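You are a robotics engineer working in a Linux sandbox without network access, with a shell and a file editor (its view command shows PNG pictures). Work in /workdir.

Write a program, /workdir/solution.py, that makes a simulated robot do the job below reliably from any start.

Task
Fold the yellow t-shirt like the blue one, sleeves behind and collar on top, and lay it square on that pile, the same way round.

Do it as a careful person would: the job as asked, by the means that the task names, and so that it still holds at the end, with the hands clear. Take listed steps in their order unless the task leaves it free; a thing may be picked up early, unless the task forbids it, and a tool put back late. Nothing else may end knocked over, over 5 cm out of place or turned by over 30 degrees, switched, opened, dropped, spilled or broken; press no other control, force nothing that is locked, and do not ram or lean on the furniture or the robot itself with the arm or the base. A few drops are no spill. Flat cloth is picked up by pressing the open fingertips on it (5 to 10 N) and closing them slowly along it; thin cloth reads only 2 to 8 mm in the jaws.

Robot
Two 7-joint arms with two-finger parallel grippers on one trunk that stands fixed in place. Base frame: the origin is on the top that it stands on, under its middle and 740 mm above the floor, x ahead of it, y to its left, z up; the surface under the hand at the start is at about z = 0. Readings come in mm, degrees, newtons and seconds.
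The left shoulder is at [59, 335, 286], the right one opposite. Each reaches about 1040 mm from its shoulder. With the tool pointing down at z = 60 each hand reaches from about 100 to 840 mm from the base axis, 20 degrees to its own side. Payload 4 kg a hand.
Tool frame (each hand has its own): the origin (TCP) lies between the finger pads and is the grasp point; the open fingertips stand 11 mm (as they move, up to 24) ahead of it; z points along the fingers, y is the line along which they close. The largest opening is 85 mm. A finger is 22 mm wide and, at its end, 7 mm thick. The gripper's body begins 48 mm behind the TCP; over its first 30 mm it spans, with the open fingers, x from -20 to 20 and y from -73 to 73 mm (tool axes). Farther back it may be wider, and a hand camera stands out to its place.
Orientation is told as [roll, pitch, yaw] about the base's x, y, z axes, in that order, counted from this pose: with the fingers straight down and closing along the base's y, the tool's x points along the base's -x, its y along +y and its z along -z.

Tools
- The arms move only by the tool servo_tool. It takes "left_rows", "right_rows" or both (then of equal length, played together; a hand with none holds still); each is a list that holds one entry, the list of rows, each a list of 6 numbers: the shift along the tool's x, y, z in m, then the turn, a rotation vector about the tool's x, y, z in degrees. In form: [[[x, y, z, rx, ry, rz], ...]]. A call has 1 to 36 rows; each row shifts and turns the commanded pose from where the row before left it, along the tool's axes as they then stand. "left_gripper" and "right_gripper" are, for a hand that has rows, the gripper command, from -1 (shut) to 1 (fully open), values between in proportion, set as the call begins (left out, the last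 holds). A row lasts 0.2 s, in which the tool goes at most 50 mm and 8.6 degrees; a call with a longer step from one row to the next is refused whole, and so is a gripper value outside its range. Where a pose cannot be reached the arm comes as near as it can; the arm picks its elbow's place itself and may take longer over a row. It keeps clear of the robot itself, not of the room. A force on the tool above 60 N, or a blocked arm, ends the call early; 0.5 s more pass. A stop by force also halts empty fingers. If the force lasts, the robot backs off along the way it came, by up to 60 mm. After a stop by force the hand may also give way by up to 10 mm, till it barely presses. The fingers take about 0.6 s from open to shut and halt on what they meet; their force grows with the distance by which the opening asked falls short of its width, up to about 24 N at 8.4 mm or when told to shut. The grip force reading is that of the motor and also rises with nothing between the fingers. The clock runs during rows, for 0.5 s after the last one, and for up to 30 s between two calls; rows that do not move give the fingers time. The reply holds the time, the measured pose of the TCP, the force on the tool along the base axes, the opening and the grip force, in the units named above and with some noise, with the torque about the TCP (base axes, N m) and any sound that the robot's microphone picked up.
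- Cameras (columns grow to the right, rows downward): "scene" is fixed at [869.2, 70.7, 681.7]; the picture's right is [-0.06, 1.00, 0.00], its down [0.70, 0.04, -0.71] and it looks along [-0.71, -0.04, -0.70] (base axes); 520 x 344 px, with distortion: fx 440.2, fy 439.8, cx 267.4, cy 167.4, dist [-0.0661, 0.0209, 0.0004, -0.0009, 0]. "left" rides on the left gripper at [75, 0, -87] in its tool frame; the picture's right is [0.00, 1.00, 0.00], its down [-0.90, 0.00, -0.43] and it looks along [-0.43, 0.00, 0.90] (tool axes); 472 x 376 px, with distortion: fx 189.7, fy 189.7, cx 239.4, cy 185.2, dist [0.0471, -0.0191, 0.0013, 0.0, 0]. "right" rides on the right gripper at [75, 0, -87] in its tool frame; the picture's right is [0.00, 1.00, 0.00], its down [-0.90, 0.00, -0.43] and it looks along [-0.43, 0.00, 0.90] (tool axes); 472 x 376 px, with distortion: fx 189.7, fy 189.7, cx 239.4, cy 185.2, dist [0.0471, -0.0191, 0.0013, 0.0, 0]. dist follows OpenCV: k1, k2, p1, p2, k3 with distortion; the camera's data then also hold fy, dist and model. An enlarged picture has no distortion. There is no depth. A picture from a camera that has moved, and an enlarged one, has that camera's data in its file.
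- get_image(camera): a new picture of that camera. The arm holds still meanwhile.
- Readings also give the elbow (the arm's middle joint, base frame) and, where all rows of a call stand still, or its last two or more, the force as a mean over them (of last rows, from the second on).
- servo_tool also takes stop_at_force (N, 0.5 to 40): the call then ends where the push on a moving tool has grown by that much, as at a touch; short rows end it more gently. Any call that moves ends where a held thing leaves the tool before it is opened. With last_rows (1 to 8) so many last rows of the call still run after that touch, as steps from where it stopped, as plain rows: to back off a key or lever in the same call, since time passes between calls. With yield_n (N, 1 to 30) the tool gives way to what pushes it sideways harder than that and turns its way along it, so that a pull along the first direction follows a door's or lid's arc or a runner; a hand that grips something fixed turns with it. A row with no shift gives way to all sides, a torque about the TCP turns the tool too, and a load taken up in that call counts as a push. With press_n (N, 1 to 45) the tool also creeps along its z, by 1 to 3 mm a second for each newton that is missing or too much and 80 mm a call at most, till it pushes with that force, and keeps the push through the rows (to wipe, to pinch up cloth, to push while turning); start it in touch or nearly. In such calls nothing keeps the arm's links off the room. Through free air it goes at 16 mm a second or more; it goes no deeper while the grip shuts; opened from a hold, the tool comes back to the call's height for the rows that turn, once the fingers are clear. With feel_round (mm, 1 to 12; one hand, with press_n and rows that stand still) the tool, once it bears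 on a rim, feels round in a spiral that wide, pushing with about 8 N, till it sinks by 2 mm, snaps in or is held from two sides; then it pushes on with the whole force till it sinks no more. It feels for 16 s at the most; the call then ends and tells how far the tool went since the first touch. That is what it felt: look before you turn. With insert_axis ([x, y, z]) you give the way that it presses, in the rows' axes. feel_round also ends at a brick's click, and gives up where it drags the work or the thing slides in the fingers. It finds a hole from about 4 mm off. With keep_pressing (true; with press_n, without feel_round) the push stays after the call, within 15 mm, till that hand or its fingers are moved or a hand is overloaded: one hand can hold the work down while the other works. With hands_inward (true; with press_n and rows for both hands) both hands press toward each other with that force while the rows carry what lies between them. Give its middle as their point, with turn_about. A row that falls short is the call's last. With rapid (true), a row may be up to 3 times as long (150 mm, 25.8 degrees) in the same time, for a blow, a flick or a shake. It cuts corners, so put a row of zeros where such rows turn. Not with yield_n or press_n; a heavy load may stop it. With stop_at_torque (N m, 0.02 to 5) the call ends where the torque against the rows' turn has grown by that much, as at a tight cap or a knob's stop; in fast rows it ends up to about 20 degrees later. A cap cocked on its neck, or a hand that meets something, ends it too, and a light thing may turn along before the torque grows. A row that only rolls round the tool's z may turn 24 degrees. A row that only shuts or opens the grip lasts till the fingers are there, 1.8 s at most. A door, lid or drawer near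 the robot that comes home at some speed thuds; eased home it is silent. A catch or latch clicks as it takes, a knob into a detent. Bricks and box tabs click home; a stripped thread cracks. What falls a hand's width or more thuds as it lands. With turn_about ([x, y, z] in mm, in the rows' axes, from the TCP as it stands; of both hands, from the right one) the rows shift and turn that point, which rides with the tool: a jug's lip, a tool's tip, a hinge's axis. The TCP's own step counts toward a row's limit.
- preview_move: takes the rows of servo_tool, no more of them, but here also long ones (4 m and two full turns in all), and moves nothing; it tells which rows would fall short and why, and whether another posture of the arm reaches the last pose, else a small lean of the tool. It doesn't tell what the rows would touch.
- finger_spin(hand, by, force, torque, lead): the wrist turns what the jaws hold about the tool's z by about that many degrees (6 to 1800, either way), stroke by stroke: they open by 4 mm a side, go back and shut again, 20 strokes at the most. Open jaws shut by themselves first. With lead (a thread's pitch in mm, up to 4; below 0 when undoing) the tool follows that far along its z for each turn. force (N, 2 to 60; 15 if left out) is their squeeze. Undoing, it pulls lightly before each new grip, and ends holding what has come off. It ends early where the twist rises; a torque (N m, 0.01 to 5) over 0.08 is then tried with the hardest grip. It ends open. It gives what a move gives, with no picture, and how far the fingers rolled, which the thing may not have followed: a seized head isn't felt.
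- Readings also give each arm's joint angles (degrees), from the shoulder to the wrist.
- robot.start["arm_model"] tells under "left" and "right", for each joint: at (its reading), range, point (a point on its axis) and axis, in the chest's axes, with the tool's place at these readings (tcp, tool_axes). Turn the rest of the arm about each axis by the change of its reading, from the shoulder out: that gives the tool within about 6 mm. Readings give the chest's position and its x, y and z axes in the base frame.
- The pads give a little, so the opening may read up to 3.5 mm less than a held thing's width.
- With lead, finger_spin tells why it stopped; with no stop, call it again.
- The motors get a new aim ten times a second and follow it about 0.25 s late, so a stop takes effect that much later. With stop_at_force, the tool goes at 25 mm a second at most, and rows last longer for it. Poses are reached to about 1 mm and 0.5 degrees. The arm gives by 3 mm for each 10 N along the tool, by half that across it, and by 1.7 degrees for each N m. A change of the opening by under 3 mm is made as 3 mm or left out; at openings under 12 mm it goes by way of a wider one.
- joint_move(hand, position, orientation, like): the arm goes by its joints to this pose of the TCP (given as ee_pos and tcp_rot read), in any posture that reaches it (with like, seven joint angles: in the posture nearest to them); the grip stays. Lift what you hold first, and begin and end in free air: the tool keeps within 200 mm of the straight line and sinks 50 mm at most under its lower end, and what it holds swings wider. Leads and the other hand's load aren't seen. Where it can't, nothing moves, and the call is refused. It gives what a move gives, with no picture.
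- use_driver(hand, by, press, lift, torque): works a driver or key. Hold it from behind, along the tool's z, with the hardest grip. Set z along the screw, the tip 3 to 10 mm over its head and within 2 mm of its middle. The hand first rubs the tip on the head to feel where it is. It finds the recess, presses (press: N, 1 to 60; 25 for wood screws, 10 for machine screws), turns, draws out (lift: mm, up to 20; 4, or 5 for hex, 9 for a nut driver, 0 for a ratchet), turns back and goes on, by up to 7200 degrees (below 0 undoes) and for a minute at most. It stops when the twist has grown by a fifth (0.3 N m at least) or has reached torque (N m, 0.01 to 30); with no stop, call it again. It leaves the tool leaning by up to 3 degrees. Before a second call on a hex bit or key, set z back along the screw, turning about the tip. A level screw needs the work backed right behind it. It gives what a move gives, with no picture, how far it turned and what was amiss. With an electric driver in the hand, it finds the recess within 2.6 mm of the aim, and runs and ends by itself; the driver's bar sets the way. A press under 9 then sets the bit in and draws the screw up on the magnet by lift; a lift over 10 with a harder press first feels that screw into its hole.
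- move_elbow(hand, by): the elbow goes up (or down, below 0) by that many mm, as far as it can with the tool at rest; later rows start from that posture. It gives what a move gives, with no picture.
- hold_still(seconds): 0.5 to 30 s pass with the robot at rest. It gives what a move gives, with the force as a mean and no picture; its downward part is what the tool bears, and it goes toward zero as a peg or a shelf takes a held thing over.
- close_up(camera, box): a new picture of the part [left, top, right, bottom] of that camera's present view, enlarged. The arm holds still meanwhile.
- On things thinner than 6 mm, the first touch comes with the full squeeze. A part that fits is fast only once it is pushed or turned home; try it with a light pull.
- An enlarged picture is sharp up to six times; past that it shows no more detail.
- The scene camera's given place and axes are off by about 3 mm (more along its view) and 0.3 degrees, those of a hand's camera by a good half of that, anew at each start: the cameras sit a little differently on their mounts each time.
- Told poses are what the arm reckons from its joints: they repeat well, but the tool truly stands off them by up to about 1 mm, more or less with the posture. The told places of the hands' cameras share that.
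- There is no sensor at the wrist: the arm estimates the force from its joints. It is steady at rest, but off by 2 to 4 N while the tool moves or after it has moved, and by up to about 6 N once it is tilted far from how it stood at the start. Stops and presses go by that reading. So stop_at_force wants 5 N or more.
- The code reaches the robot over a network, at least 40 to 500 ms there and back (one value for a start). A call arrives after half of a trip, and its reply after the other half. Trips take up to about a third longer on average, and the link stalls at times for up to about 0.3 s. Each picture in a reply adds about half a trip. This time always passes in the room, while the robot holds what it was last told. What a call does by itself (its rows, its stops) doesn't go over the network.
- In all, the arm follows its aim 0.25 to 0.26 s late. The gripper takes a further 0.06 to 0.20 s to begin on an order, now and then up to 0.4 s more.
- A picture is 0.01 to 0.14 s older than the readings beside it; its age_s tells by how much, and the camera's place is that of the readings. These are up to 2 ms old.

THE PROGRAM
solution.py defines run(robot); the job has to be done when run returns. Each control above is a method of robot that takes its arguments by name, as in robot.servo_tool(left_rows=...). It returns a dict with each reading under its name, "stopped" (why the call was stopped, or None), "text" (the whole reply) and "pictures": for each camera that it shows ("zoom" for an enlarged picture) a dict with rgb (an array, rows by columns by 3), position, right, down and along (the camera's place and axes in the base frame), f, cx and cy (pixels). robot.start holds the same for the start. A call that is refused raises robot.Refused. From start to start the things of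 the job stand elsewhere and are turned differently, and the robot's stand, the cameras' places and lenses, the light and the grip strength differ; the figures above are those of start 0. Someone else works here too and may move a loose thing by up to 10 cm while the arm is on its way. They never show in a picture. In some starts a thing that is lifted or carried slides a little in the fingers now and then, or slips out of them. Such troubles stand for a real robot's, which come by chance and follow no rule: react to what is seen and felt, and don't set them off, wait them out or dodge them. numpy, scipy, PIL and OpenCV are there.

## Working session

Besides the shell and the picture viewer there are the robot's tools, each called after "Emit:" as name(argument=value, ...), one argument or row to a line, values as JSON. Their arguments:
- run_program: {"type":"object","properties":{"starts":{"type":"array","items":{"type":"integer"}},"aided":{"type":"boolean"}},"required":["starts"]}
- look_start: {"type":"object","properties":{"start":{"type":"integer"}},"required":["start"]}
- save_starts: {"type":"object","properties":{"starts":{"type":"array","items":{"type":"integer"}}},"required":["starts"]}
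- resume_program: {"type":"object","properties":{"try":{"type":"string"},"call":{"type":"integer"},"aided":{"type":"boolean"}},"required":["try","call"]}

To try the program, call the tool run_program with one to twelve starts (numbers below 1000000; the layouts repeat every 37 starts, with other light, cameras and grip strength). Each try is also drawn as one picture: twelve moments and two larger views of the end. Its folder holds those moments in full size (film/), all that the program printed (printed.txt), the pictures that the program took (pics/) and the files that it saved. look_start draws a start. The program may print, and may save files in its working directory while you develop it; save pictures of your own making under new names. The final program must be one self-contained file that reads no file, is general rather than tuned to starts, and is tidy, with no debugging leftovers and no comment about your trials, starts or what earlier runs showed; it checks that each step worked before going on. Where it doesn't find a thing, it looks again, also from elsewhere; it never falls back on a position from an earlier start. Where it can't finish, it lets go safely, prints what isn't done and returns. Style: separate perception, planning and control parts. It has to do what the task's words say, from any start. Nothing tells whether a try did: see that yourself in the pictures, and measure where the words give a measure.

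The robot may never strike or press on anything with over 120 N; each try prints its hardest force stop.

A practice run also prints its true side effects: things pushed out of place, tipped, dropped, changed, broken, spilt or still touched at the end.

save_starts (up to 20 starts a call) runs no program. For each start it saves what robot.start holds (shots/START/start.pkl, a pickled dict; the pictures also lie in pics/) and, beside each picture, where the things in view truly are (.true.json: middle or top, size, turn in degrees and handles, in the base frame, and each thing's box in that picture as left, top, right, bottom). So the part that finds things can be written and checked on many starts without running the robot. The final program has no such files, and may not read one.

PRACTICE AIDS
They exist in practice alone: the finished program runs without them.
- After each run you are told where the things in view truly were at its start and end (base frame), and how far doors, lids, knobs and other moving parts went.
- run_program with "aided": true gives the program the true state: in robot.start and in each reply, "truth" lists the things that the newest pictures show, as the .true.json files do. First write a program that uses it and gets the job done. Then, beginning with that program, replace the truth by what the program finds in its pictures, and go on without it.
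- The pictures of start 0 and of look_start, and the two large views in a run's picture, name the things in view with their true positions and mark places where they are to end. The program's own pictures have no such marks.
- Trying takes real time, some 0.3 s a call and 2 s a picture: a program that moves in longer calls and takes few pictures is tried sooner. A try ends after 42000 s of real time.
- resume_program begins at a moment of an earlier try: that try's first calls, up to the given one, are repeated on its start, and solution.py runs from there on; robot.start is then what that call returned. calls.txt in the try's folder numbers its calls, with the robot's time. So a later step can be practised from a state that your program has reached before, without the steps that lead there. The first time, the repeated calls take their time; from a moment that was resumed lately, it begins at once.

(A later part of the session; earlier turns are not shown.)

```bash
cd /workdir && cat src/35_choose.py src/40_arms.py
```

```text
# ================================================================ planning: where to work

@dataclass
class Choice:
    """A move with its plan, the frame in which it leaves the shirt, and a cost that counts later moves too."""
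    cost: float = np.inf
    move: Move = None
    plan: Plan = None
    frame: Frame = None

    @property
    def feasible(self):
        return self.move is not None and self.plan.cost <= FEASIBLE


def alike(frame, other):
    return distance(frame.origin, other.origin) / 60 + abs(nearest_turn(frame.angle - other.angle, 0)) / 18 < 1


class Workplace:
    """The table and the pile on it: where the shirt has room, and how to get it there."""

    def __init__(self, table, pile):
        self.table, self.shunned = table, []
        self.grid, self.coarse = Grid((350, 0), 850, 4.0), Grid((350, 0), 850, 16.0)
        self.to_edge = self.depth(self.grid.fill(table))
        self.to_feet = np.min([length(self.grid.points - foot)[..., 0] - radius for foot, radius in FEET], 0)
        spots = np.concatenate([self.coarse.points, np.zeros(self.coarse.points.shape[:2] + (4,))], -1)
        self.effort = [np.minimum(strain(hand, spots) / 25, 6) ** 1.5 for hand in HANDS]
        self.arrange(pile)

    def arrange(self, pile):
        """Plan the work round the pile."""
        to_pile = self.depth(~self.grid.fill(pile.world(PILE_CORNERS * 1.03)))
        self.pile, self.to_things = pile, np.minimum(to_pile, self.to_feet)
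        self.to_obstacles = np.minimum(np.maximum(to_pile, to_pile / 6 - 12), self.to_feet)
        self.folding_frames = self.find_folding_frames()

    def shun(self, frame):
        """Make a frame in which something went wrong, and those like it, a worse choice."""
        self.shunned.append(frame)
        self.folding_frames = by_cost((cost + 6 * alike(frame, other), other) for cost, other in self.folding_frames)

    def depth(self, mask):
        inside, outside = (cv2.distanceTransform(m.astype(np.uint8), cv2.DIST_L2, 5) for m in (mask, ~mask))
        return (inside - outside) * self.grid.cell

    def cloth_cost(self, points, flat):
        """For cloth that only has to lie there; if need be, all but the flat part may lie over the pile.

        The last but one axis counts the points.
        """
        edge, obstacles = (self.grid.read(gaps, points).min(-1) for gaps in (self.to_edge, self.to_obstacles))
        things = self.grid.read(self.to_things, flat).min(-1)
        return crowding(edge + 20, 45) + crowding(np.minimum(obstacles, things) + 5, 30) + np.maximum(-things - 5, 0)

    def pinch_cost(self, points):
        """For cloth that has to be pinched there."""
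        return (crowding(self.grid.read(self.to_edge, points).min(-1) - 15, 35)
                + crowding(self.grid.read(self.to_things, points).min(-1) - 22, 30)
                + crowding(length(points)[..., 0].min(-1) - TRUNK_FOOT - 16, 18))

    def finger_cost(self, move):
        """How near the fingers come to the pile where they pinch and let go on the table; endless if they would touch it."""
        ends = np.vstack([move.tracks[:, 0], move.tracks[:, -1]])
        if move.sweep is not None:
            ends = np.vstack([ends, move.tracks[:, -1] + np.r_[move.sweep, 0, 0, 0, 0]])
        ends = ends[ends[:, 2] < PILE_HEIGHT - 8]
        closing = left_of(direction(ends[:, 3])) * (move.opening / 2 + 8)
        fingers = np.vstack([ends[:, :2] + closing * side for side in (-1, 0, 1)])
        gap = length(np.maximum(abs(self.pile.local(fingers)) - PILE_SIZE / 2, 0)).min() - 18
        return crowding(gap, 14) if gap > 0 else np.inf

    def cheapest(self, options, limit=np.inf):
        """The best of some (cost, move, frame), with the arms' effort added."""
        best = Choice()
        for cost, move, frame in by_cost((cost + self.finger_cost(move), move, frame) for cost, move, frame in options):
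            if cost + 1 >= min(best.cost, limit):
                break
            plan = move.plan()
            if cost + plan.rating < best.cost:
                best = Choice(cost + plan.rating, move, plan, frame)
        return best

    def reach_cost(self, one, other):
        """A quick guess of how hard two hands reach these places."""
        left, right = self.effort
        read = self.coarse.read
        return np.minimum(read(left, one) + read(right, other), read(left, other) + read(right, one))

    def frames(self, lying, flat, pinched, pairs, count, angle_cost):
        """Some (cost, frame) in which a pattern has room; the best, and not too much alike."""
        x, y, angle = (a.ravel() for a in np.meshgrid(np.arange(150, 700, 12.0), np.arange(-420, 421, 12.0),
                                                      np.arange(0, 360, 5.0)))
        centres = np.stack([x, y], -1)
        roomy = np.minimum(self.grid.read(self.to_edge, centres), self.grid.read(self.to_feet, centres)) > 90
        centres, angle = centres[roomy], angle[roomy]
        v = direction(angle)
        origins = centres - v * lying[:, 1].mean()

        def place(uv):
            return origins[:, None] + left_of(v)[:, None] * uv[:, :1] + v[:, None] * uv[:, 1:]

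        room = self.cloth_cost(place(lying), place(flat)) + self.pinch_cost(place(pinched))
        cost = (room + angle_cost(angle) + length(centres - (400, 0))[:, 0] / 400
                + sum(self.reach_cost(*np.moveaxis(place(pair), 1, 0)) for pair in pairs) / len(pairs))
        found = []
        while len(found) < count and cost.size and cost.min() < 60:
            i = cost.argmin()
            found.append((room[i], Frame(origins[i], angle[i])))
            cost[length(centres - centres[i])[:, 0] / 50 + abs((angle - angle[i] + 180) % 360 - 180) / 18 < 1] = np.inf
        return found

    def find_folding_frames(self):
        """Some (cost, frame) in which the shirt can be laid, folded and taken to the pile, the best first."""
        pinched = mirrored([(222, 110), (148, 427), (148, 465), (70, 440)])
        pairs = [pinched[:2], pinched[4:6], mirrored([(67, 437)]), mirrored([(68, 210)]), mirrored([(67, 40)])]
        frames = self.frames(dense(PATTERN, 35), folded_pattern((1, -1))[::5], pinched, pairs, 40,
                             lambda angle: np.maximum(abs((angle - self.pile.angle) % 360 - 180) - 110, 0) / 10)
        rated = []
        for cost, frame in frames:
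            limit = min([known for known, _ in rated], default=np.inf) + 12
            for move in (half_fold(frame), side_fold(frame, 1), side_fold(frame, -1)):
                if cost < limit:
                    cost += move.plan().rating
            if cost < limit:
                lay = tracks_of(drape(frame.moved(0, -OVERRUN), frame.angle, HEM_HALF, BODY_LENGTH, BODY_LENGTH))
                cost += plan_tracks(lay, np.arange(4) == 3).rating
            if cost < limit:
                rated.append((cost + min(self.choose_carry(frame, self.pile).cost, 70), frame))
        return by_cost(rated)

    def spreading_frames(self):
        """Some (cost, frame) for a short lay by the sleeves; either hand reaches a hem best if it points at the robot."""
        body = np.stack(np.meshgrid(np.linspace(-170, 170, 9), np.linspace(-30, SHORT_RUN, 8)), -1).reshape(-1, 2)
        hands = mirrored([(SLEEVE_HALF, SHORT_RUN)])
        pinched = np.vstack([mirrored([(155, -25), (155, 25)]), hands * (0.95, 1.1)])
        pairs = [mirrored([(SLEEVE_HALF, 0)]), hands, mirrored([(155, 0)])]
        frames = self.frames(body, body[body[:, 1] < 70], pinched, pairs, 30, lambda angle: 2 * direction(angle)[:, 0] ** 2)
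        return by_cost((cost + 6 * sum(alike(frame, other) for other in self.shunned), frame) for cost, frame in frames)

    def choose_spread(self, tips, period, limit=np.inf):
        """The spread after which a flat lay is easy, if any is under the limit.

        With a period of 360 the face that has the first tip on its left is laid down; with 180, either face.
        """
        best, angle = Choice(limit), bearing(tips[0] - tips[1]) - 90
        for cost, frame in self.spreading_frames() if self.pinch_cost(tips) < 5 else ():
            if best.cost < cost + 3:
                break
            choice = self.cheapest(((cost, spread_out(tips, frame, end_angle), frame)
                                    for end_angle in turns_to(frame.angle, angle, period)), best.cost)
            if choice.feasible and choice.cost < best.cost:
                hem = frame.world(mirrored([(HEM_HALF + 4, 10)]))
                choice.cost += min(self.choose_flat_lay(hem, frame.v, False, best.cost - choice.cost).cost, 30)
                best = choice if choice.cost < best.cost else best
        return best

    def choose_pull(self, point, height, inward):
        return self.cheapest((cost / 4, pull_out(point, height, inward, frame), frame) for cost, frame in self.folding_frames[:6])

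    def choose_flat_lay(self, corners, inward, face_up, limit=np.inf):
        """The lay that leaves the shirt face down, ready to be folded."""
        rolls = ((0, -170), (1.5, -100), (4, 0)) if face_up else ((0, 380), (2, 310), (7, 0))
        least = self.folding_frames[0][0]
        return self.cheapest(((cost - least + extra, hem_lay(corners, inward, frame, end_angle, roll), frame)
                              for cost, frame in self.folding_frames[:6] for extra, roll in rolls
                              for end_angle in turns_to(frame.angle + (0 if face_up else 180), bearing(inward))), limit)

    def choose_by_hem(self, shirt, corners, inward, lays, spreads):
        """For a shirt whose hem shows: a flat lay, or first a spread by the sleeves, after so many of each in a row.

        The spread turns the shirt face down more smoothly, moves it to a better place, and lets a caught pleat fall out.
        """
        face_up = shirt.print_area > 150
        may_lay = lays < 2 and self.pinch_cost(corners + inward * 4) < 9
        lay = self.choose_flat_lay(corners, inward, face_up) if may_lay else Choice()
        limit = lay.cost + (-25 if spreads > 1 else 15 if face_up else -8)
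        turn = self.choose_spread(sleeve_tips(shirt.outline, inward, face_up), 360, limit) if spreads < 4 else Choice()
        return turn if turn.feasible else lay

    def choose_side_fold(self, outline, frame, side):
        """The fold of one side; near the pile or the table's edge, the hands pinch further in from the tips."""
        sleeve, corner = side_points(outline, frame, side)
        further_in = sleeve - [(u, v) for u in (5, 15, 30, 45) for v in (0, 20, 40)][1:]
        sleeves = [sleeve] + [point for point in further_in
                              if point[0] > 168 and depth_inside(outline, frame.world(point * (side, 1))) > 7]
        corners = [corner - shift for shift in ((0, 0), (12, 4), (0, 25))]
        return self.cheapest(
            (distance(one, sleeve) / 15 + distance(other, corner) / 8
             + crowding(self.grid.read(self.to_edge, frame.world(np.array([one, other]) * (side, 1))).min() - 10, 20),
             side_fold(frame, side, one, other), frame) for one in sleeves for other in corners)

    def choose_half_fold(self, frame, *hem):
        return self.cheapest([(0, half_fold(frame, *hem), frame)])

    def choose_carry(self, frame, pile, fold=FOLDED_LENGTH, half=68.0, bite=19.0, thickness=0.0):
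        """With both hands if they reach the pile, else with one."""
        manners = ((0, half, 0, 45), (1, half, 35, 45), (2, half, 0, 20), (4, half, 30, 25), (6, half, -20, 0),
                   (50, 0, 0, 45), (52, 0, 0, 20))
        return self.cheapest((cost, carry(frame, fold, bite, thickness, pile, *manner), pile) for cost, *manner in manners)

    def single_pinches(self, outline):
        """Some (point, height) at which one hand may pinch the cloth, on the table or on the pile."""
        tips = [inset_point(outline, tip, 17) for tip in find_tips(outline)[0]]
        grid = Grid(middle(outline), 300, 10.0)
        inner, deep = (grid.points[spread(grid.fill(outline), -cells)] for cells in (1, 4))
        on_pile = sorted(deep[(abs(self.pile.local(deep)) < PILE_SIZE / 2 - 25).all(-1)][::7],
                         key=lambda point: self.pile.local(point)[1])
        free = sorted((point for point in (*tips, *inner[::25]) if self.pinch_cost(point[None]) < 5),
                      key=lambda point: -distance(point, middle(outline)))
        return [(point, PILE_HEIGHT - 3) for point in on_pile[:6]] + [(point, 0) for point in free[:6]]


# ================================================================ control: the arms

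TOOL_AT_REST = np.diag([-1.0, 1.0, -1.0])
RELEASE_OPENING = 28.0


def tool_frame(pose):
    """The TCP's place and the tool's rotation matrix."""
    axes = np.stack(tool_axes(pose), -1)
    return pose[:3] - axes[:, 2] * FINGER, axes


class Arms:
    """Moves the hands by poses and keeps the last readings."""

    def __init__(self, robot):
        self.robot, self.reply = robot, robot.start
        self.aim = {hand: self.pose(hand) for hand in HANDS}

    def call(self, tool, **arguments):
        self.reply = getattr(self.robot, tool)(**arguments)
        return self.reply["stopped"]

    def joints(self, hand):
        return np.array(self.reply[hand + "_joint angles"]) * JOINT_SIGN[hand]

    def width(self, hand):
        return self.reply[hand + "_width"]

    def grip_force(self, hand):
        return self.reply[hand + "_grasp_force"]

    def force(self, hand):
        return np.array(self.reply[hand + "_ft_force"])

    def pose(self, hand, heading=0.0):
        """The measured pose, its heading counted within half a turn of the given one."""
        axes = Rotation.from_euler("xyz", self.reply[hand + "_tcp_rot"], degrees=True).as_matrix() @ TOOL_AT_REST
        lean = unit(axes[:2, 2]) * np.degrees(np.arccos(np.clip(-axes[2, 2], -1, 1)))
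        upright = Rotation.from_rotvec([-lean[1], lean[0], 0], degrees=True).apply(axes[:, 0])
        tip = np.array(self.reply[hand + "_ee_pos"]) + axes[:, 2] * FINGER
        return np.array([*tip, nearest_turn(bearing(upright), heading), *lean])

    def glide(self, poses, stride=45.0, opening=None, **options):
        """Lead the hands together through their poses, by at most stride per row. Tells what stopped them."""
        hands = list(poses)
        corners = np.array([[self.aim[hand], *poses[hand]] for hand in hands])
        legs = np.diff(corners, axis=1)
        turn = 7.0 if options else 13.0
        counts = np.maximum(length(legs[..., :3]) / stride, length(legs[..., 3:]) / turn).max(0)[:, 0]
        course = np.concatenate([corners[:, :1]] + [
            dodge(corners[:, i, None] + legs[:, i, None] * (np.arange(1, n + 1) / n)[:, None])
            for i, n in enumerate(np.maximum(np.ceil(counts), 1).astype(int))], 1)
        for first in range(0, course.shape[1] - 1, 36):
            arguments = dict(options) or {"rapid": True}
            for hand, part in zip(hands, course[:, first:first + 37]):
                frames = [tool_frame(pose) for pose in part]
                arguments[hand + "_rows"] = [[
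                    [*(axes.T @ (next_place - place) / 1000).tolist(),
                     *Rotation.from_matrix(axes.T @ next_axes).as_rotvec(degrees=True).tolist()]
                    for (place, axes), (next_place, next_axes) in zip(frames, frames[1:])]]
                if opening is not None:
                    arguments[hand + "_gripper"] = opening / 42.5 - 1
            stopped = self.call("servo_tool", **arguments)
            for hand, part in zip(hands, course[:, first:first + 37]):
                measured = self.pose(hand, part[-1, 3])
                astray = distance(measured[:3], part[-1, :3]) > 12
                stopped = stopped or ("fell short" if astray and not options else None)
                self.aim[hand] = measured if stopped or "press_n" in options else part[-1]
            if stopped:
                return stopped
        return None

    def swing(self, hand, pose, joints):
        """Move one arm by its joints. Tells whether it arrived."""
        place, axes = tool_frame(pose)
        if abs(joints - self.joints(hand)).max() > 8 or distance(self.aim[hand][:3], pose[:3]) > 3:
            orientation = Rotation.from_matrix(axes @ TOOL_AT_REST).as_euler("xyz", degrees=True)
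            try:
                self.call("joint_move", hand=hand, position=place.tolist(), orientation=orientation.tolist(),
                          like=(joints * JOINT_SIGN[hand]).tolist())
            except self.robot.Refused:
                return False
            self.aim[hand] = self.pose(hand)
        self.aim[hand][3] = nearest_turn(self.aim[hand][3], pose[3])
        return distance(self.aim[hand][:3], pose[:3]) < 10

    def travel(self, poses, joints=()):
        """Bring the hands to their poses one after the other; a hand without one is parked. Tells whether they arrived."""
        poses = {**PARK, **poses}
        goal = {hand: joints[hand] if hand in joints else joints_for(hand, poses[hand]) for hand in HANDS}
        share = np.linspace(0, 1, 12)[1:, None]
        swept = {hand: balls(hand, self.joints(hand) * (1 - share) + goal[hand] * share) for hand in HANDS}

        def risk(order):
            one, other = order
            return max(pair_cost(swept[one], balls(other, self.joints(other))).max(),
                       pair_cost(swept[other], balls(one, goal[one])).max())

        order = min((HANDS, HANDS[::-1]), key=risk)
        if risk(order) < 3 and all(self.swing(hand, poses[hand], goal[hand]) for hand in order):
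            return True
        for hands in (order, order[::-1]):
            for hand in (*hands, hands[0]):
                self.swing(hand, PARK[hand], joints_for(hand, PARK[hand]))
            if all(self.swing(hand, poses[hand], goal[hand]) for hand in hands):
                return True
        return False

    def lift_off(self, hands):
        """Open the hands where they are and lift them, each as far as it can."""
        self.glide({hand: [self.aim[hand] + (0, 0, rise, 0, 0, 0) for rise in (1, 3, 6, 20)] for hand in hands},
                   opening=RELEASE_OPENING)
        for hand in hands:
            above = self.aim[hand] * (1, 1, 0, 1, 1, 1) + (0, 0, max(self.aim[hand][2], 180), 0, 0, 0)
            if self.glide({hand: [above]}, 70):
                self.glide({hand: [above + np.r_[50 * unit((350, 0) - above[:2]), 0, 0, 0, 0]]}, 70)

    def withdraw(self):
        """Let go of anything that is held, and park the hands."""
        try:
            low = [hand for hand in HANDS if self.width(hand) < 15 or self.aim[hand][2] < 120]
            if low:
                self.lift_off(low)
            parked = self.travel({})
        except self.robot.Refused:
            parked = False
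        if not parked:
            print("The arms could not be parked.")

    def picture(self, camera):
        picture = self.robot.get_image(camera=camera)["pictures"][camera]
        return picture if camera == "scene" else dict(picture, free_rows=0.545 * len(picture["rgb"]))

    def close_up(self, hand, points):
        """An enlarged picture, by the hand's camera, of the part that holds these points."""
        whole = self.picture(hand)
        size = np.array(whole["rgb"].shape[1::-1])
        pixels = np.clip(np.stack(project(whole, points), -1), 0, size)
        extent = size * np.clip((np.ptp(pixels, axis=0) / size).max(), 0.2, 1)
        corner = np.clip((pixels.min(0) + pixels.max(0) - extent) / 2, 0, size - extent)
        box = [int(v) for v in (*corner, *(corner + extent))]
        part = self.robot.close_up(camera=hand, box=box)["pictures"]["zoom"]
        rows = len(part["rgb"])
        return dict(part, free_rows=min(rows, (whole["free_rows"] - corner[1]) / extent[1] * rows))

    def look_down(self, centre, radius, height=0.0, choice=0):
        """An enlarged picture of a disc from above; choice 1 takes it with the second best hand."""
        for away in (max(2.15 * radius, 430), 400):
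            for hand, pose in viewpoints(np.array([*centre, height]), away)[::-1 if choice else 1]:
                if self.travel({hand: pose}):
                    return self.close_up(hand, at_height(centre + radius * direction(np.arange(0, 360, 20)), height))
        return self.picture("scene")
```

```bash
cd /workdir && cat src/50_job.py; cat dev/tail.py dev/mk.sh
```

```text
# ================================================================ control: handling the cloth

class Hands:
    """Carries out planned moves with the cloth, and checks by sight and touch that they take."""

    def __init__(self, arms, workplace):
        self.arms, self.workplace = arms, workplace
        self.baulked = False  # the last move was given up because the cloth or the pile seemed to have been moved
        self.blocked = False  # it was given up because an arm could not follow it

    def take(self, move, plan, outline, height):
        """Go to the cloth and pinch it. Tells whether every hand holds it."""
        arms, work = self.arms, self.workplace
        self.blocked = not arms.travel({hand: poses[0] for hand, poses in plan.poses.items()}, plan.joints)
        self.baulked = not self.blocked and not self.baulked and not all(
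            lies_as_before(arms.picture(hand), poses[PINCH, :2], outline, height, work.table, work.pile)
            for hand, poses in plan.poses.items())
        if self.blocked or self.baulked:
            return False
        for deeper in (0, 1.5):
            poses = {hand: poses[PINCH] - np.r_[0, 0, deeper, 0, 0, 0] for hand, poses in plan.poses.items()}
            lowered = any(not arms.glide(plan.part(1, PINCH), 70, move.opening) for _ in range(2))
            self.blocked = not (lowered and self.pinch(poses, move.opening))
            if self.blocked:
                break
            if self.holding(plan.poses, move.thickness):
                return True
            thin = self.holding(plan.poses)
            arms.glide({hand: [arms.aim[hand] + (0, 0, rise, 0, 0, 0) for rise in (2, 4, 6)] for hand in plan.poses},
                       opening=move.opening)
            if thin:
                break
        arms.glide(plan.part(0, 1), 70)
        return False

    def pinch(self, poses, opening):
        """Press the open fingertips on the cloth and close them, easing up as they lengthen. Tells whether they got down."""
        arms = self.arms
        if len(poses) == 1:
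            # A single hand may meet the pile or thick cloth, so it feels its way down.
            if arms.glide({hand: [pose] for hand, pose in poses.items()}, 15, stop_at_force=12):
                poses = {hand: arms.aim[hand] for hand in poses}
        elif arms.glide({hand: [pose] for hand, pose in poses.items()}, 15):
            return False
        rises = np.array([-0.5, -1, -0.5, 0, 0.5]) + (opening - 34) / 6 * np.array([0.5, 1, 1, 1, 1])
        thick = {hand: 0.3 * max(arms.force(hand)[2] - 10, 0) for hand in poses}
        arms.glide({hand: [pose + (0, 0, rise + thick[hand], 0, 0, 0) for rise in rises] for hand, pose in poses.items()},
                   opening=0, rapid=False)
        return True

    def holding(self, hands, thickness=THINNEST):
        return all(thickness < self.arms.width(hand) < 20 for hand in hands)

    def lead(self, move, plan, first, last):
        """Carry the cloth along a part of the plan. Tells whether it is still held; if not, it has been put down."""
        arms = self.arms
        stopped = arms.glide(plan.part(first, last), move.stride)
        if not stopped and self.holding(plan.poses):
            return True
        print("A move was broken off:", stopped or "the cloth left the fingers")
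        self.blocked = self.holding(plan.poses)
        reached = PINCH + np.argmin(sum(length(poses[PINCH:last, :3] - arms.aim[hand][:3])
                                        for hand, poses in plan.poses.items()))
        if move.opens_out and not self.holding(plan.poses):
            arms.glide({hand: poses[min(reached + 1, len(poses) + RELEASE - 1):RELEASE]
                        for hand, poses in plan.poses.items()}, move.stride)
        else:
            arms.glide({hand: [*poses[reached:PINCH:-1], poses[PINCH] + (0, 0, 15, 0, 0, 0)]
                        for hand, poses in plan.poses.items()}, move.stride)
        arms.lift_off(plan.poses)
        return False

    def let_go(self, plan):
        if self.arms.glide(plan.part(RELEASE), 75, RELEASE_OPENING):
            self.arms.lift_off(plan.poses)

    def stretch(self, choice):
        """Lift the cloth and move the hands apart till it is taut, less far if their hold is weak.

        The rest of the plan is fitted to that width. Tells whether the cloth is still held.
        """
        arms, move, plan = self.arms, choice.move, choice.plan
        if not self.lead(move, plan, PINCH + 1, STRETCH):
            return False
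        narrow, wide = (distance(*(poses[step, :2] for poses in plan.poses.values())) for step in (STRETCH - 1, STRETCH))
        weak = min(arms.grip_force(hand) for hand in plan.poses) < 15
        share = max((wide - 55 * weak - narrow) / (wide - narrow), 0.1)
        taut = arms.glide({hand: [poses[STRETCH - 1] * (1 - share) + poses[STRETCH] * share]
                           for hand, poses in plan.poses.items()}, stop_at_force=5)
        if taut or weak:
            half = distance(*(arms.aim[hand][:2] for hand in plan.poses)) / 2 - (6 if taut else 0)
            lay = short_lay(choice.frame, move.tracks[0, -1, 3] - 90, half)
            narrower = Move(tracks_of(lay[:1] + lay)).plan({hand: (arms.aim[hand], arms.joints(hand)) for hand in plan.poses})
            plan.poses = {hand: np.vstack([poses[:STRETCH], narrower.poses[hand][1:]]) for hand, poses in plan.poses.items()}
        return True

    def perform(self, choice, outline, height=3.0):
        """Tells whether the move was made to its end."""
        move, plan = choice.move, choice.plan
        if not self.take(move, plan, outline, height) or move.stretches and not self.stretch(choice):
            return False
        if not self.lead(move, plan, STRETCH if move.stretches else PINCH + 1, RELEASE):
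            return False
        self.let_go(plan)
        return True


# ================================================================ control: the job

# Poses of the left hand, mirrored for the right one, from which the table is surveyed: from ahead, then the sides.
SURVEYS = np.array([(310, 170, 540, 0, 20, 0), (270, 230, 500, 0, 26, 0), (150, 500, 520, 90, 0, 20)], float)


class Stuck(Exception):
    """The job cannot be finished."""


class Setback(Exception):
    """The shirt does not lie as the next step needs it."""


class Job:
    def __init__(self, arms):
        self.arms = arms
        self.hands = self.table = self.workplace = None
        self.place = None  # where the shirt is thought to be
        self.leeway = 1.0  # grows with each new beginning

    # ---- looking

    def survey(self, pose):
        self.arms.travel({"left": pose, "right": pose * (1, -1, 1, -1, 1, -1)})
        return [self.arms.picture(camera) for camera in (*HANDS, "scene")]

    def search(self, colour, known=None, pictures=None):
        """Places where cloth of this colour may be, looking from further viewpoints as long as more are asked for."""
        if known is not None:
            yield known
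        for pose in SURVEYS:
            yield from find_patches(pictures or self.survey(pose), colour, self.table if colour == "yellow" else None)[:3]
            pictures = None

    def look_at_pile(self, place, choice=0, radius=210):
        return see_pile(self.arms.look_down(place, radius, PILE_HEIGHT, choice), place, radius)

    def find_pile(self, known=None, pictures=None):
        for choice in (0, 1):
            for place in self.search("blue", known, pictures):
                pile = self.look_at_pile(place, choice)
                if pile and distance(pile.origin, place) > 45:
                    pile = self.look_at_pile(pile.origin, choice) or pile
                if pile:
                    return pile
        raise Stuck("the pile of folded shirts is not to be seen")

    def check_pile(self):
        """Look at the pile again; if it has been moved, plan the work anew."""
        known = self.workplace.pile
        pile = self.look_at_pile(known.origin) or self.look_at_pile(known.origin, 1, 290) or known
        if abs(known.local(pile.world(PILE_CORNERS)) - PILE_CORNERS).max() > 20:
            pile = self.look_at_pile(pile.origin) or pile
            self.workplace.arrange(pile)
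        return pile

    def look_round(self):
        pictures = self.survey(SURVEYS[0])
        pile = self.find_pile(pictures=pictures)
        self.table = find_table(pictures[:2], pile.world(PILE_CORNERS))
        if self.table is None:
            self.table = find_table(self.survey(SURVEYS[1])[:2], pile.world(PILE_CORNERS))
        if self.table is None:
            raise Stuck("the table's edges are not to be seen")
        self.workplace = Workplace(self.table, pile)
        self.hands = Hands(self.arms, self.workplace)
        self.place = next(self.search("yellow", pictures=pictures), None)

    def look_at_shirt(self, radius, height=3.0):
        if self.hands.baulked:
            self.check_pile()
        for place in self.search("yellow", self.place):
            shirt = None
            for choice in (0, 0, 1):
                picture = self.arms.look_down(place, radius, height, choice)
                shirt = see_shirt(picture, place, radius, height, self.table if height < PILE_HEIGHT else None) or shirt
                if shirt is None or shirt.whole:
                    break
                place, size = cv2.minEnclosingCircle(shirt.outline.astype(np.float32))
                place, radius = np.array(place), min(size + 70, 340)
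            if shirt:
                self.place = middle(shirt.outline)
                return shirt
        raise Stuck("the yellow shirt is not to be seen")

    def fits(self, shirt, frame, sides):
        """The shirt's frame, if it lies face down as it should with these sides folded."""
        frame, flaw = fit_pattern(shirt.outline, sides, frame)
        return frame if flaw < self.leeway and shirt.print_area < 150 else None

    # ---- laying the shirt flat

    def put_down(self, choice, shirt, height=6.0):
        """Make a move that lifts the shirt and lays it in a frame. Tells where the hands let go, or None if it failed."""
        if self.hands.perform(choice, shirt.outline, height):
            self.place = choice.frame.world((0, (SHORT_RUN if choice.move.stretches else BODY_LENGTH) * 0.47))
            return [self.arms.aim[hand][:2] for hand in choice.plan.poses]
        if self.hands.blocked:
            self.workplace.shun(choice.frame)
        return [] if self.hands.baulked else None

    def spread_by_tips(self, shirt, held):
        """Lift the shirt by two tips and put it down more open."""
        pairs = [pair for pair in tip_pairs(shirt.outline, held) if self.workplace.pinch_cost(pair) < 5]
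        for tips in pairs[:4]:
            choice = self.workplace.choose_spread(tips, 180, 70)
            if choice.feasible:
                return self.put_down(choice, shirt, 10)
        return None

    def pull_open(self, shirt, turn):
        """Lift the shirt by one point, so that its folds fall out, and put it down."""
        pinches = self.workplace.single_pinches(shirt.outline)
        for point, height in pinches[turn % 3:] + pinches[:turn % 3]:
            choice = self.workplace.choose_pull(point, height, unit(middle(shirt.outline) - point))
            if choice.feasible:
                held = self.put_down(choice, shirt, height + 10)
                return held if held or height else []
        raise Stuck("the shirt lies where no hand can pinch it")

    def can_fold(self, shirt, frame):
        work = self.workplace
        folds = [work.choose_side_fold(shirt.outline, frame, side) for side in (-1, 1)] + [work.choose_half_fold(frame)]
        return all(choice.feasible and choice.plan.cost < FEASIBLE - 1 for choice in folds)

    def lay_flat(self, tangled):
        """Bring the shirt to lie flat and face down where it can be folded. Tells its frame and how it looks."""
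        expected, held = None, None if tangled else []
        lays = spreads = shakes = 0
        for turn in range(30):
            on_pile = self.place is not None and distance(self.place, self.workplace.pile.origin) < 60
            shirt = self.look_at_shirt(325 if turn else 220, 3 + PILE_HEIGHT * on_pile)
            if expected:
                frame = self.fits(shirt, expected, ())
                if frame is None:
                    self.leeway += 0.05
                elif self.can_fold(shirt, frame):
                    return frame, shirt
                else:
                    self.workplace.shun(expected)
            hem, expected = find_hem(shirt.outline), None
            choice = self.workplace.choose_by_hem(shirt, *hem, lays, spreads) if hem else Choice()
            if choice.feasible:
                lays, spreads = (0, spreads + 1) if choice.move.stretches else (lays + 1, 0)
                held = self.put_down(choice, shirt) or []
                # A lay that turns the shirt over leaves wrinkles, so another one follows it.
                expected = choice.frame if held and lays and shirt.print_area <= 150 else None
            else:
                lays, spreads, shakes = 0, 0, shakes + 1
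                held = self.pull_open(shirt, turn) if held is None or shakes % 8 == 0 else self.spread_by_tips(shirt, held)
        raise Stuck("the shirt would not lie flat")

    # ---- folding

    def fold(self, frame, shirt, sides):
        """Make the next fold on the shirt whose sides are folded so far. Tells its frame."""
        for _ in range(3):
            shirt = shirt or self.look_at_shirt(315 if len(sides) < 2 else 275, 3 + 3 * len(sides))
            frame = self.fits(shirt, frame, sides)
            if frame is None:
                raise Setback("a fold came out crooked")
            if len(sides) < 2:
                choice = self.workplace.choose_side_fold(shirt.outline, frame, -1 if sides else 1)
            else:
                choice = self.workplace.choose_half_fold(frame, *hem_of_strip(shirt.outline, frame))
            if not choice.feasible:
                break
            if self.hands.perform(choice, shirt.outline):
                return frame
            shirt = None
        self.workplace.shun(frame)
        raise Setback("a fold could not be made")

    def fold_up(self, tangled):
        frame, shirt = self.lay_flat(tangled)
        for sides in ((), (1,), (1, -1)):
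            frame, shirt = self.fold(frame, shirt, sides), None
        self.place = frame.world((0, FOLDED_LENGTH / 2))
        return frame

    # ---- piling

    def look_at_folded(self, frame, face_up):
        """The folded shirt, a frame at its middle that is turned like the given one, and its size."""
        shirt = self.look_at_shirt(190, 15 + PILE_HEIGHT * face_up)
        found, size, flaw = see_folded(shirt.outline, frame)
        if flaw > (1 if face_up else self.leeway + 0.2):
            raise Setback("the folded shirt is not square")
        aside, along = found.local(shirt.print_place)
        if (shirt.print_area > 150) != face_up or face_up and (abs(aside) > 35 or along < 0):
            raise Setback("the folded shirt is not the right way round")
        return shirt, found, size

    def put_on_pile(self, frame):
        """Turn the folded shirt over on to the pile. Tells the pile's frame."""
        for bite, thickness in ((19, 4.2), (25, 4.2), (22, 4.2), (25, THINNEST)):
            pile = self.check_pile()
            shirt, frame, size = self.look_at_folded(frame, False)
            collar = frame.moved(0, -size[1] / 2)
            choice = self.workplace.choose_carry(collar, pile, size[1], size[0] / 2 - 22, bite, thickness)
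            if not choice.feasible:
                break
            if self.hands.perform(choice, shirt.outline, 15):
                self.place = pile.origin
                return pile
        self.workplace.shun(collar)
        raise Setback("the folded shirt could not be carried to the pile")

    def inspect(self, pile):
        shirt, frame, size = self.look_at_folded(pile, True)
        if len(shirt.blue) > 300 or abs(pile.local(frame.world(CORNERS * size)) - PILE_CORNERS).max() > 25:
            raise Setback("the folded shirt does not lie square on the pile")
        below_collar = length(frame.moved(0, -size[1] / 2).local(shirt.wrinkles) / (75, 68)) > 1
        if below_collar.sum() > 55:
            raise Setback("the folded shirt is not smooth")

    def do(self):
        self.look_round()
        for beginning in range(4):
            try:
                return self.inspect(self.put_on_pile(self.fold_up(beginning > 0)))
            except Setback as setback:
                print("Beginning again:", setback)
                self.leeway += 0.15
                self.check_pile()
        raise Stuck("the shirt would not fold neatly")


def run(robot):
    arms = Arms(robot)
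    try:
        Job(arms).do()
        print("The yellow shirt lies folded on the pile.")
    except (Stuck, robot.Refused) as trouble:
        print("Not done: the yellow shirt is not folded and square on the pile, because", trouble)
    arms.withdraw()


# ---------------- development only: logging and recording
import time as _t, pickle as _pk
_LOG=open('log.txt','w',buffering=1)
def log(*a): print(*a,file=_LOG)
_np=[0]
LIMIT=globals().get("LIMIT",480)
class SystemExit_(Exception): pass
def _thing(truth,n): return next((t for t in truth or [] if n in t['name']),None)
class _Spy:
    def __init__(s,r): s._r=r; s.n=0; s.start=r.start; s.Refused=r.Refused; s.truth=r.start.get('truth')
    def __getattr__(s,name):
        f=getattr(s._r,name)
        def g(**k):
            t=_t.time()
            try: o=f(**k)
            except s.Refused as e: log('  REFUSED',name,k.get('hand'),str(e)[:160]); raise
            s.n+=1
            if o.get('truth'): s.truth=o['truth']
            if name in('get_image','close_up'):
                y=_thing(o.get('truth'),'yellow'); b=_thing(o.get('truth'),'blue')
                if name=='get_image': log('#',s.n,'pic',k['camera'],y and {q:y[q] for q in('top_z','lies_open','own_corners','neck')},b and (b['centre'],b['yaw']))
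            elif 'left_ee_pos' in o:
                hs=[h for h in HANDS if h+'_rows' in k or k.get('hand')==h]
                log('#',s.n,name[:5],'%.0fs'%(_t.time()-t),'t',o['clock'],'STOP '+str(o['stopped'])[:60] if o['stopped'] else '',*[f"{h[0]}{np.round(o[h+'_ee_pos']).astype(int).tolist()} F{o[h+'_ft_force']} w{o[h+'_width']} g{o[h+'_grasp_force']:.0f}" for h in hs],*[str(v)[:200] for q,v in o.items() if 'reach' in q or 'short' in q])
                if o['clock']>LIMIT+s.start['clock']: raise SystemExit_('dev limit')
            return o
        return g
def keep(name,obj):
    _np[0]+=1; _pk.dump(obj,open('k%02d_%s.pkl'%(_np[0],name),'wb'))
_run=run
def run(robot):
    global SPY
    SPY=_Spy(robot); t=_t.time()
    try: _run(SPY)
    except SystemExit_ as e: print(e)
    finally: log('END real %.0f s'%(_t.time()-t))
def _wrap(owner,name,after):
    g=globals() if owner is None else None
    f=g[name] if g else getattr(owner,name)
    def w(*a,**k):
        t=_t.time(); r=f(*a,**k)
        try: after(r,_t.time()-t,*a,**k)
        except Exception as e: log('  logerr',name,repr(e))
        return r
    g.__setitem__(name,w) if g else setattr(owner,name,w)
def _F(f): return f and '(%.0f,%.0f,%.1f)'%(*f.origin,f.angle)
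def _C(c): return 'cost %.1f plan %.1f %s'%(c.cost,c.plan.cost if c.plan else -1,_F(c.frame))
if 'Job' in globals():
    def _ls(r,t,p,c,rad,h=3.,table=None):
        keep('look',dict(p=p,c=c,r=rad,h=h,table=table,truth=SPY.truth)); log('  SHIRT k%02d'%_np[0],r and (int(area(r.outline)),bool(r.whole),int(r.print_area),len(r.blue)))
    _wrap(None,'see_shirt',_ls)
    _wrap(None,'see_pile',lambda r,t,*a:log('  PILE',_F(r)))
    _wrap(None,'find_table',lambda r,t,*a:log('  TABLE',r is not None and r.round().astype(int).tolist()))
    _wrap(None,'find_hem',lambda r,t,*a:log('  HEM',r and r[0].round().tolist()))
    _wrap(None,'match',lambda r,t,*a:log('  MATCH',_F(r[0]),'%.1f %.1f'%(np.percentile(r[2],80),r[2].max()),r[1][r[2].argmax()].round()))
    _wrap(None,'fit_pattern',lambda r,t,*a:log('  flaw %.2f'%r[1]))
    _wrap(None,'side_points',lambda r,t,*a:log('  SIDE',np.round(r).tolist()))
    _wrap(None,'hem_of_strip',lambda r,t,*a:log('  STRIP',np.round(r)))
    _wrap(None,'see_folded',lambda r,t,*a:log('  FOLDED',_F(r[0]),np.round(r[1]),'flaw %.2f'%r[2],'rel',a[1].local(r[0].origin).round(1)))
    _wrap(None,'lies_as_before',lambda r,t,*a:r or (keep('hover',a[:5]+((a[5].origin,a[5].angle),)),log('  MOVED? k%02d'%_np[0])))
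    _wrap(Workplace,'find_folding_frames',lambda r,t,*a:log('  FRAMES %.0fs'%t,[('%.1f'%c,_F(f)) for c,f in r[:3]]))
    _wrap(Workplace,'choose_spread',lambda r,t,*a:r.move and log('== SPREAD',a[1].round().tolist(),_C(r),a[2],'%.0fs'%t))
    _wrap(Workplace,'choose_pull',lambda r,t,*a:log('== PULL',a[1].round().tolist(),_C(r)))
    _wrap(Workplace,'choose_by_hem',lambda r,t,*a:r.move and not r.move.stretches and log('== HEMLAY %.0fs'%t,'up',a[1].print_area>150,_C(r),'rest None roll',int(np.diff(r.move.tracks[:,[0,3],:2].mean(0),axis=0)[0]@a[3])))
    _take=Hands.take
    def _tk(s,m,p,*a): log('== take cost %.1f'%p.cost,{h:np.round(q[PINCH]).astype(int).tolist() for h,q in p.poses.items()}); m.stiffness and log('  CARRY',[[int(q[i,4:]@direction(m.tracks[0,-1,3]-90)) for i in(RELEASE-5,RELEASE-1)] for q in p.poses.values()]); return _take(s,m,p,*a)
    Hands.take=_tk
#!/bin/bash
# mk.sh [extra files...]: dev build
cd /workdir; cat src/*.py "$@" dev/tail.py > solution.py
```

```bash
cd /workdir && ls runs | grep 041; D=$(ls -d runs/041*2350*); ls $D | head -50; grep -n -E "CARRY|FOLDED|Beginning|FRAMES|PILE" $D/log.txt | head -20; cat $D/printed.txt
```

```text
021_start2041
041_start2331
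041_start2338
041_start2350
041_start2356
041_start2409
041_start2440
calls.txt
film
film.png
k01_look.pkl
k02_look.pkl
k03_look.pkl
k04_look.pkl
k05_look.pkl
k06_look.pkl
k07_look.pkl
k08_look.pkl
k09_look.pkl
k10_look.pkl
k11_look.pkl
k12_look.pkl
k13_look.pkl
k14_look.pkl
k15_look.pkl
k16_look.pkl
k17_look.pkl
k18_look.pkl
k19_look.pkl
k20_look.pkl
k21_look.pkl
k22_look.pkl
k23_look.pkl
k24_look.pkl
k25_look.pkl
k26_look.pkl
k27_look.pkl
k28_look.pkl
k29_look.pkl
k30_look.pkl
k31_look.pkl
k32_look.pkl
log.txt
pics
printed.txt
solution.py
9:  PILE (486,47,345.5)
11:  FRAMES 6s [('16.7', '(395,443,235.0)'), ('18.7', '(446,407,230.0)'), ('19.0', '(362,486,245.0)')]
123:  PILE (486,47,345.4)
128:  FOLDED (291,-102,102.8) [183. 221.] flaw 0.36 rel [ -0.8 127.9]
130:  CARRY [[0, -33]]
142:  FOLDED (479,58,346.1) [191. 230.] flaw 1.11 rel [  8.6 -10.3]
145:  PILE None
149:  PILE None
299:  PILE (483,44,348.5)
303:  FOLDED (336,316,236.0) [190. 214.] flaw 0.48 rel [  6.  119.7]
305:  CARRY [[0, -23], [0, -45]]
319:  FOLDED (487,29,351.4) [185. 219.] flaw 0.44 rel [-13.7   6.8]
322:  PILE None
326:  PILE None
551:  PILE (478,39,358.3)
554:  PILE (478,38,357.9)
555:  FRAMES 5s [('19.0', '(403,441,240.0)'), ('19.2', '(410,395,230.0)'), ('19.8', '(470,431,230.0)')]
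559:  FOLDED (311,318,234.0) [180. 218.] flaw 0.50 rel [  7.2 125.8]
561:  CARRY [[0, -32], [0, -38]]
Beginning again: the folded shirt is not square
Beginning again: forced
dev limit
```

```bash
cd /workdir && cat dev/shakes.py dev/outs.py dev/folds.py
```

```text
"""shakes.py OUT COLS CELL RUNDIR:FIRST-LAST ...: looks with the points pinched next"""
import sys,pickle,glob,re
exec(open('src/00_head.py').read()+open('src/10_see.py').read())
out,cols,cell=sys.argv[1],int(sys.argv[2]),float(sys.argv[3]); tiles=[]
for arg in sys.argv[4:]:
    d,r=arg.split(':'); lo,hi=map(int,r.split('-')); L=open(d+'/log.txt').read()
    for m in re.finditer(r'SHIRT k(\d+)(.*?)(?=SHIRT k|\Z)',L,re.S):
        if not lo<=int(m[1])<=hi or ('== take' not in m[2] and m.end()<len(L)): continue
        k=pickle.load(open('%s/k%s_look.pkl'%(d,m[1]),'rb')); s=see_shirt(k['p'],k['c'],k['r'],k['h'],k['table']); g=Grid(middle(s.outline) if s else k['c'],300,cell)
        rgb,seen=g.sample(k['p'],k['h']); im=np.ascontiguousarray((np.clip(rgb*(230/np.percentile(rgb[seen],98)),0,255)*(.4+.6*seen[...,None])).astype('u1')[...,::-1])
        t=re.search(r'== take cost \S+ (.*)',m[2])
        for p in (eval(t[1]).values() if t else []): cv2.circle(im,tuple(np.round((np.array(p[:2])-g.corner)/cell).astype(int).tolist()),5,(255,0,0),2)
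        y=[t for t in k['truth'] or [] if 'yellow' in t['name']]
        for i,p in enumerate(y[0]['own_corners']+[y[0]['neck']] if y else []): cv2.circle(im,tuple(np.round((np.array(p[:2])-g.corner)/cell).astype(int).tolist()),3,[(0,0,255),(0,160,0),(255,255,255)][i//2],-1)
        w=re.findall(r' w(\S+) g(\d+)',m[2]); w=[x for x in w if float(x[0])<22]
        im=np.ascontiguousarray(im[::-1]); cv2.putText(im,d[-4:]+' k'+m[1]+' '+' '.join(x[0] for x in w[:2]),(2,14),0,.5,(255,255,255)); tiles.append(im)
while len(tiles)%cols: tiles.append(tiles[0]*0)
cv2.imwrite(out,np.vstack([np.hstack(tiles[i:i+cols]) for i in range(0,len(tiles),cols)]))
"""outs.py RUNS: strip, package before and after the carry, for those that stick out most"""
import sys,re,glob,pickle,numpy as np,cv2
exec(open('src/00_head.py').read()+open('src/10_see.py').read())
R=[]
for d in sorted(sum((glob.glob('runs/%s_start*'%a) for a in sys.argv[1:]),[])):
    L=open(d+'/log.txt').read(); F=list(re.finditer(r'SHIRT (k\d+)[^\n]*\n  (FOLDED|MATCH) \((.*?)\)',L))
    for i in range(2,len(F)):
        if F[i][2]!='FOLDED' or F[i-1][2]!='FOLDED': continue
        ms=[[m for m in F[:i] if m[2]=='MATCH'][-1],F[i-1],F[i]]; K=[pickle.load(open('%s/%s_look.pkl'%(d,m[1]),'rb')) for m in ms]
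        if K[2]['h']<40: continue
        T=[]
        for n,(m,k) in enumerate(zip(ms,K)):
            a=[float(x) for x in m[3].split(',')]; fr=Frame(np.array(a[:2]),a[2]); c=2.0 if n==0 else 1.0; v0=-20 if n==0 else -130; c=1.85 if n==0 else 1.0
            sg=-1 if n==2 else 1
            g=Grid((0,0),1,1); uu,vv=np.meshgrid(np.arange(-60,60)*c if n==0 else np.arange(-120,120),v0+np.arange(260)*c); g.points=fr.world(np.stack([uu*sg,vv],-1)); rgb,_=g.sample(k['p'],k['h'])
            im=np.ascontiguousarray(np.clip(rgb*215/np.percentile(rgb,98),0,255).astype('u1')[...,::-1])
            y=[t for t in k['truth'] or [] if 'yellow' in t['name']]
            for j,p in enumerate(y[0]['own_corners'] if y else []): cv2.circle(im,tuple(np.round((fr.local(np.array(p[:2]))*(sg,1)-(uu[0,0],v0))/c).astype(int).tolist()),2,[(0,0,255),(0,160,0)][j//2],-1)
            T.append(im)
        o=see_shirt(k['p'],k['c'],k['r'],k['h'],k['table']).outline; f,size,_=see_folded(o,fr); out=(abs(f.local(o))-size/2).max()
        cv2.putText(T[1],d[-4:]+' out %.0f'%out,(2,12),0,.45,(255,255,255)); R.append((out,np.hstack(T)))
R.sort(key=lambda e:-e[0]); print([round(e[0]) for e in R]); T=[e[1] for e in R[:12]]
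cv2.imwrite('tmp/a.png',np.vstack([np.hstack(T[i:i+3]) for i in range(0,12,3)]))
"""folds.py RUNDIR...: looks from the flat shirt to the pile, in the shirt's frame"""
import sys,re,glob,pickle,numpy as np,cv2
exec(open('src/00_head.py').read()+open('src/10_see.py').read())
rows=[]
for d in sys.argv[1:]:
    L=open(d+'/log.txt').read(); ms=list(re.finditer(r'SHIRT (k\d+)[^\n]*\n  (MATCH|FOLDED) \((.*?)\)',L)); f=next((i for i,m in enumerate(ms) if m[2]=='FOLDED'),len(ms)); tiles=[]
    for m in ms[max(f-3,0):f+2]:
        a=[float(x) for x in m[3].split(',')]; fr=Frame(np.array(a[:2]),a[2]); K=pickle.load(open('%s/%s_look.pkl'%(d,m[1]),'rb'))
        w=250 if m[2]=='MATCH' else 140; v0=-20 if m[2]=='MATCH' else -240
        g=Grid((0,0),1,1); uu,vv=np.meshgrid(np.arange(-w,w,1.5),np.arange(v0,v0+490,1.5)); g.points=fr.world(np.stack([uu,vv],-1)); rgb,_=g.sample(K['p'],K['h'])
        im=np.ascontiguousarray(np.clip(rgb*215/np.percentile(rgb,98),0,255).astype('u1')[...,::-1]); cv2.putText(im,d[-4:]+' '+m[1],(2,14),0,.5,(255,255,255))
        y=[t for t in K['truth'] or [] if 'yellow' in t['name']]
        for i,p in enumerate(y[0]['own_corners'] if y else []): cv2.circle(im,tuple(np.round((fr.local(np.array(p[:2]))-(-w,v0))/1.5).astype(int).tolist()),3,[(0,0,255),(0,160,0)][i//2],-1)
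        tiles.append(im)
    rows.append(np.hstack(tiles))
W=max(r.shape[1] for r in rows)
cv2.imwrite('tmp/a.png',np.vstack([np.pad(r,((0,0),(0,W-r.shape[1]),(0,0))) for r in rows]))
```

```bash
cd /workdir && D=runs/041_start2350; sed -n 1,143p $D/log.txt | grep -v -E "^# [0-9]+ (joint|servo|pic)" | cut -c1-220; sed -n 128,143p $D/log.txt | cut -c1-250
```

```text
  PILE (486,47,345.5)
  TABLE [[842, 138], [396, 600], [-40, 600], [-40, -600], [104, -600]]
  FRAMES 6s [('16.7', '(395,443,235.0)'), ('18.7', '(446,407,230.0)'), ('19.0', '(362,486,245.0)')]
  SHIRT k01 (30433, True, 231, 0)
  HEM None
== SPREAD [[238.0, -46.0], [267.0, -258.0]] cost 11.9 plan 3.2 (426,410,210.0) 180 26s
== take cost 3.2 {'left': [239, -53, 3, 98, 3, -19], 'right': [268, -265, 4, 98, 3, -23]}
  SHIRT k02 (88808, True, 636, 0)
  HEM [[454.0, 297.0], [290.0, 552.0]]
== SPREAD [[71.0, 458.0], [293.0, 105.0]] cost 11.9 plan 3.5 (73,48,0.0) 360 9s
== take cost 3.5 {'left': [75, 452, 5, -58, 17, -27], 'right': [293, 105, 0, 122, 0, 0]}
  SHIRT k03 (83136, True, 0, 1926)
  HEM [[111.0, 233.0], [64.0, -79.0]]
== HEMLAY 5s up False cost 13.4 plan 5.6 (296,-239,100.0) rest None roll 376
== take cost 5.6 {'left': [115, 233, 5, -98, 5, 32], 'right': [69, -76, 1, 82, -1, -4]}
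  SHIRT k04 (135248, True, 0, 5865)
  MATCH (314,-238,102.6) 9.7 45.2 [-238.  102.]
  flaw 0.71
  SIDE [[178.0, 95.0], [140.0, 420.0]]
  SIDE [[196.0, 135.0], [142.0, 421.0]]
  MATCH (318,-238,103.4) 9.3 48.3 [-238.  102.]
  flaw 0.76
  SIDE [[198.0, 138.0], [140.0, 423.0]]
== take cost 1.2 {'right': [95, -156, 3, 103, 4, -18], 'left': [82, 148, 3, -77, -4, 16]}
  SHIRT k05 (101784, True, 0, 5093)
  MATCH (314,-235,103.5) 7.7 47.9 [-238.  102.]
  flaw 0.63
  SIDE [[175.0, 89.0], [140.0, 416.0]]
== take cost 1.6 {'right': [463, -108, 0, 104, 0, 0], 'left': [351, 209, 3, -76, -4, 18]}
  SHIRT k06 (75515, True, 0, 1618)
  MATCH (319,-226,103.2) 7.2 14.4 [-14.  14.]
  flaw 0.60
  STRIP [ -0.  72. 434.  12.]
== take cost 1.0 {'left': [288, 200, 2, 13, -9, -2], 'right': [149, 168, 1, 193, -8, -2]}
  PILE (486,47,345.4)
  SHIRT k07 (38732, True, 0, 947)
  FOLDED (291,-102,102.8) [183. 221.] flaw 0.36 rel [ -0.8 127.9]
== take cost 0.3 {'right': [271, -12, 1, 13, 0, 0]}
  CARRY [[0, -33]]
  SHIRT k08 (38905, True, 380, 30)
  FOLDED (479,58,346.1) [191. 230.] flaw 1.11 rel [  8.6 -10.3]
  FOLDED (291,-102,102.8) [183. 221.] flaw 0.36 rel [ -0.8 127.9]
== take cost 0.3 {'right': [271, -12, 1, 13, 0, 0]}
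  CARRY [[0, -33]]
# 101 joint 3s t 289.3  r[271, -12, 195] F[-0.7, -1.1, -0.2] w28.5 g0
# 102 pic right {'top_z': 42.0, 'lies_open': 0.28, 'own_corners': [[288.0, -180.0, 5.0], [330.0, -179.0, 4.0], [322.0, -126.0, 5.0], [287.0, -85.0, 27.0]], 'neck': [316.0, -205.0, 2.0]} ([482.0, 48.0, 31.0], 74.0)
# 103 servo 1s t 290.6  r[271, -13, 55] F[0.1, 1.0, 1.4] w48.4 g0
# 104 servo 28s t 292.4  r[270, -12, 26] F[0.9, -1.0, 2.8] w48.4 g1
# 105 servo 53s t 294.6  r[271, -12, 29] F[1.0, -1.5, 1.7] w5.6 g38
# 106 servo 134s t 301.0  r[579, 17, 77] F[0.7, 1.4, 2.5] w4.7 g38
# 107 servo 24s t 303.1  r[610, 9, 251] F[-0.3, 1.5, 0.8] w27.6 g0
# 108 joint 4s t 307.5  l[430, 84, 392] F[-0.2, 1.2, 1.2] w27.9 g0
# 109 joint 3s t 311.1  r[380, -520, 324] F[0.0, -0.6, -1.0] w27.6 g0
# 110 pic left {'top_z': 101.0, 'lies_open': 0.29, 'own_corners': [[409.0, 36.0, 49.0], [436.0, 148.0, 44.0], [397.0, 155.0, 11.0], [485.0, 50.0, 46.0]], 'neck': [413.0, 76.0, 43.0]} ([482.0, 48.0, 31.0], 74.0)
  SHIRT k08 (38905, True, 380, 30)
  FOLDED (479,58,346.1) [191. 230.] flaw 1.11 rel [  8.6 -10.3]
# 112 joint 1s t 312.3  l[430, 84, 399] F[-1.2, 1.1, 0.6] w27.9 g0
```

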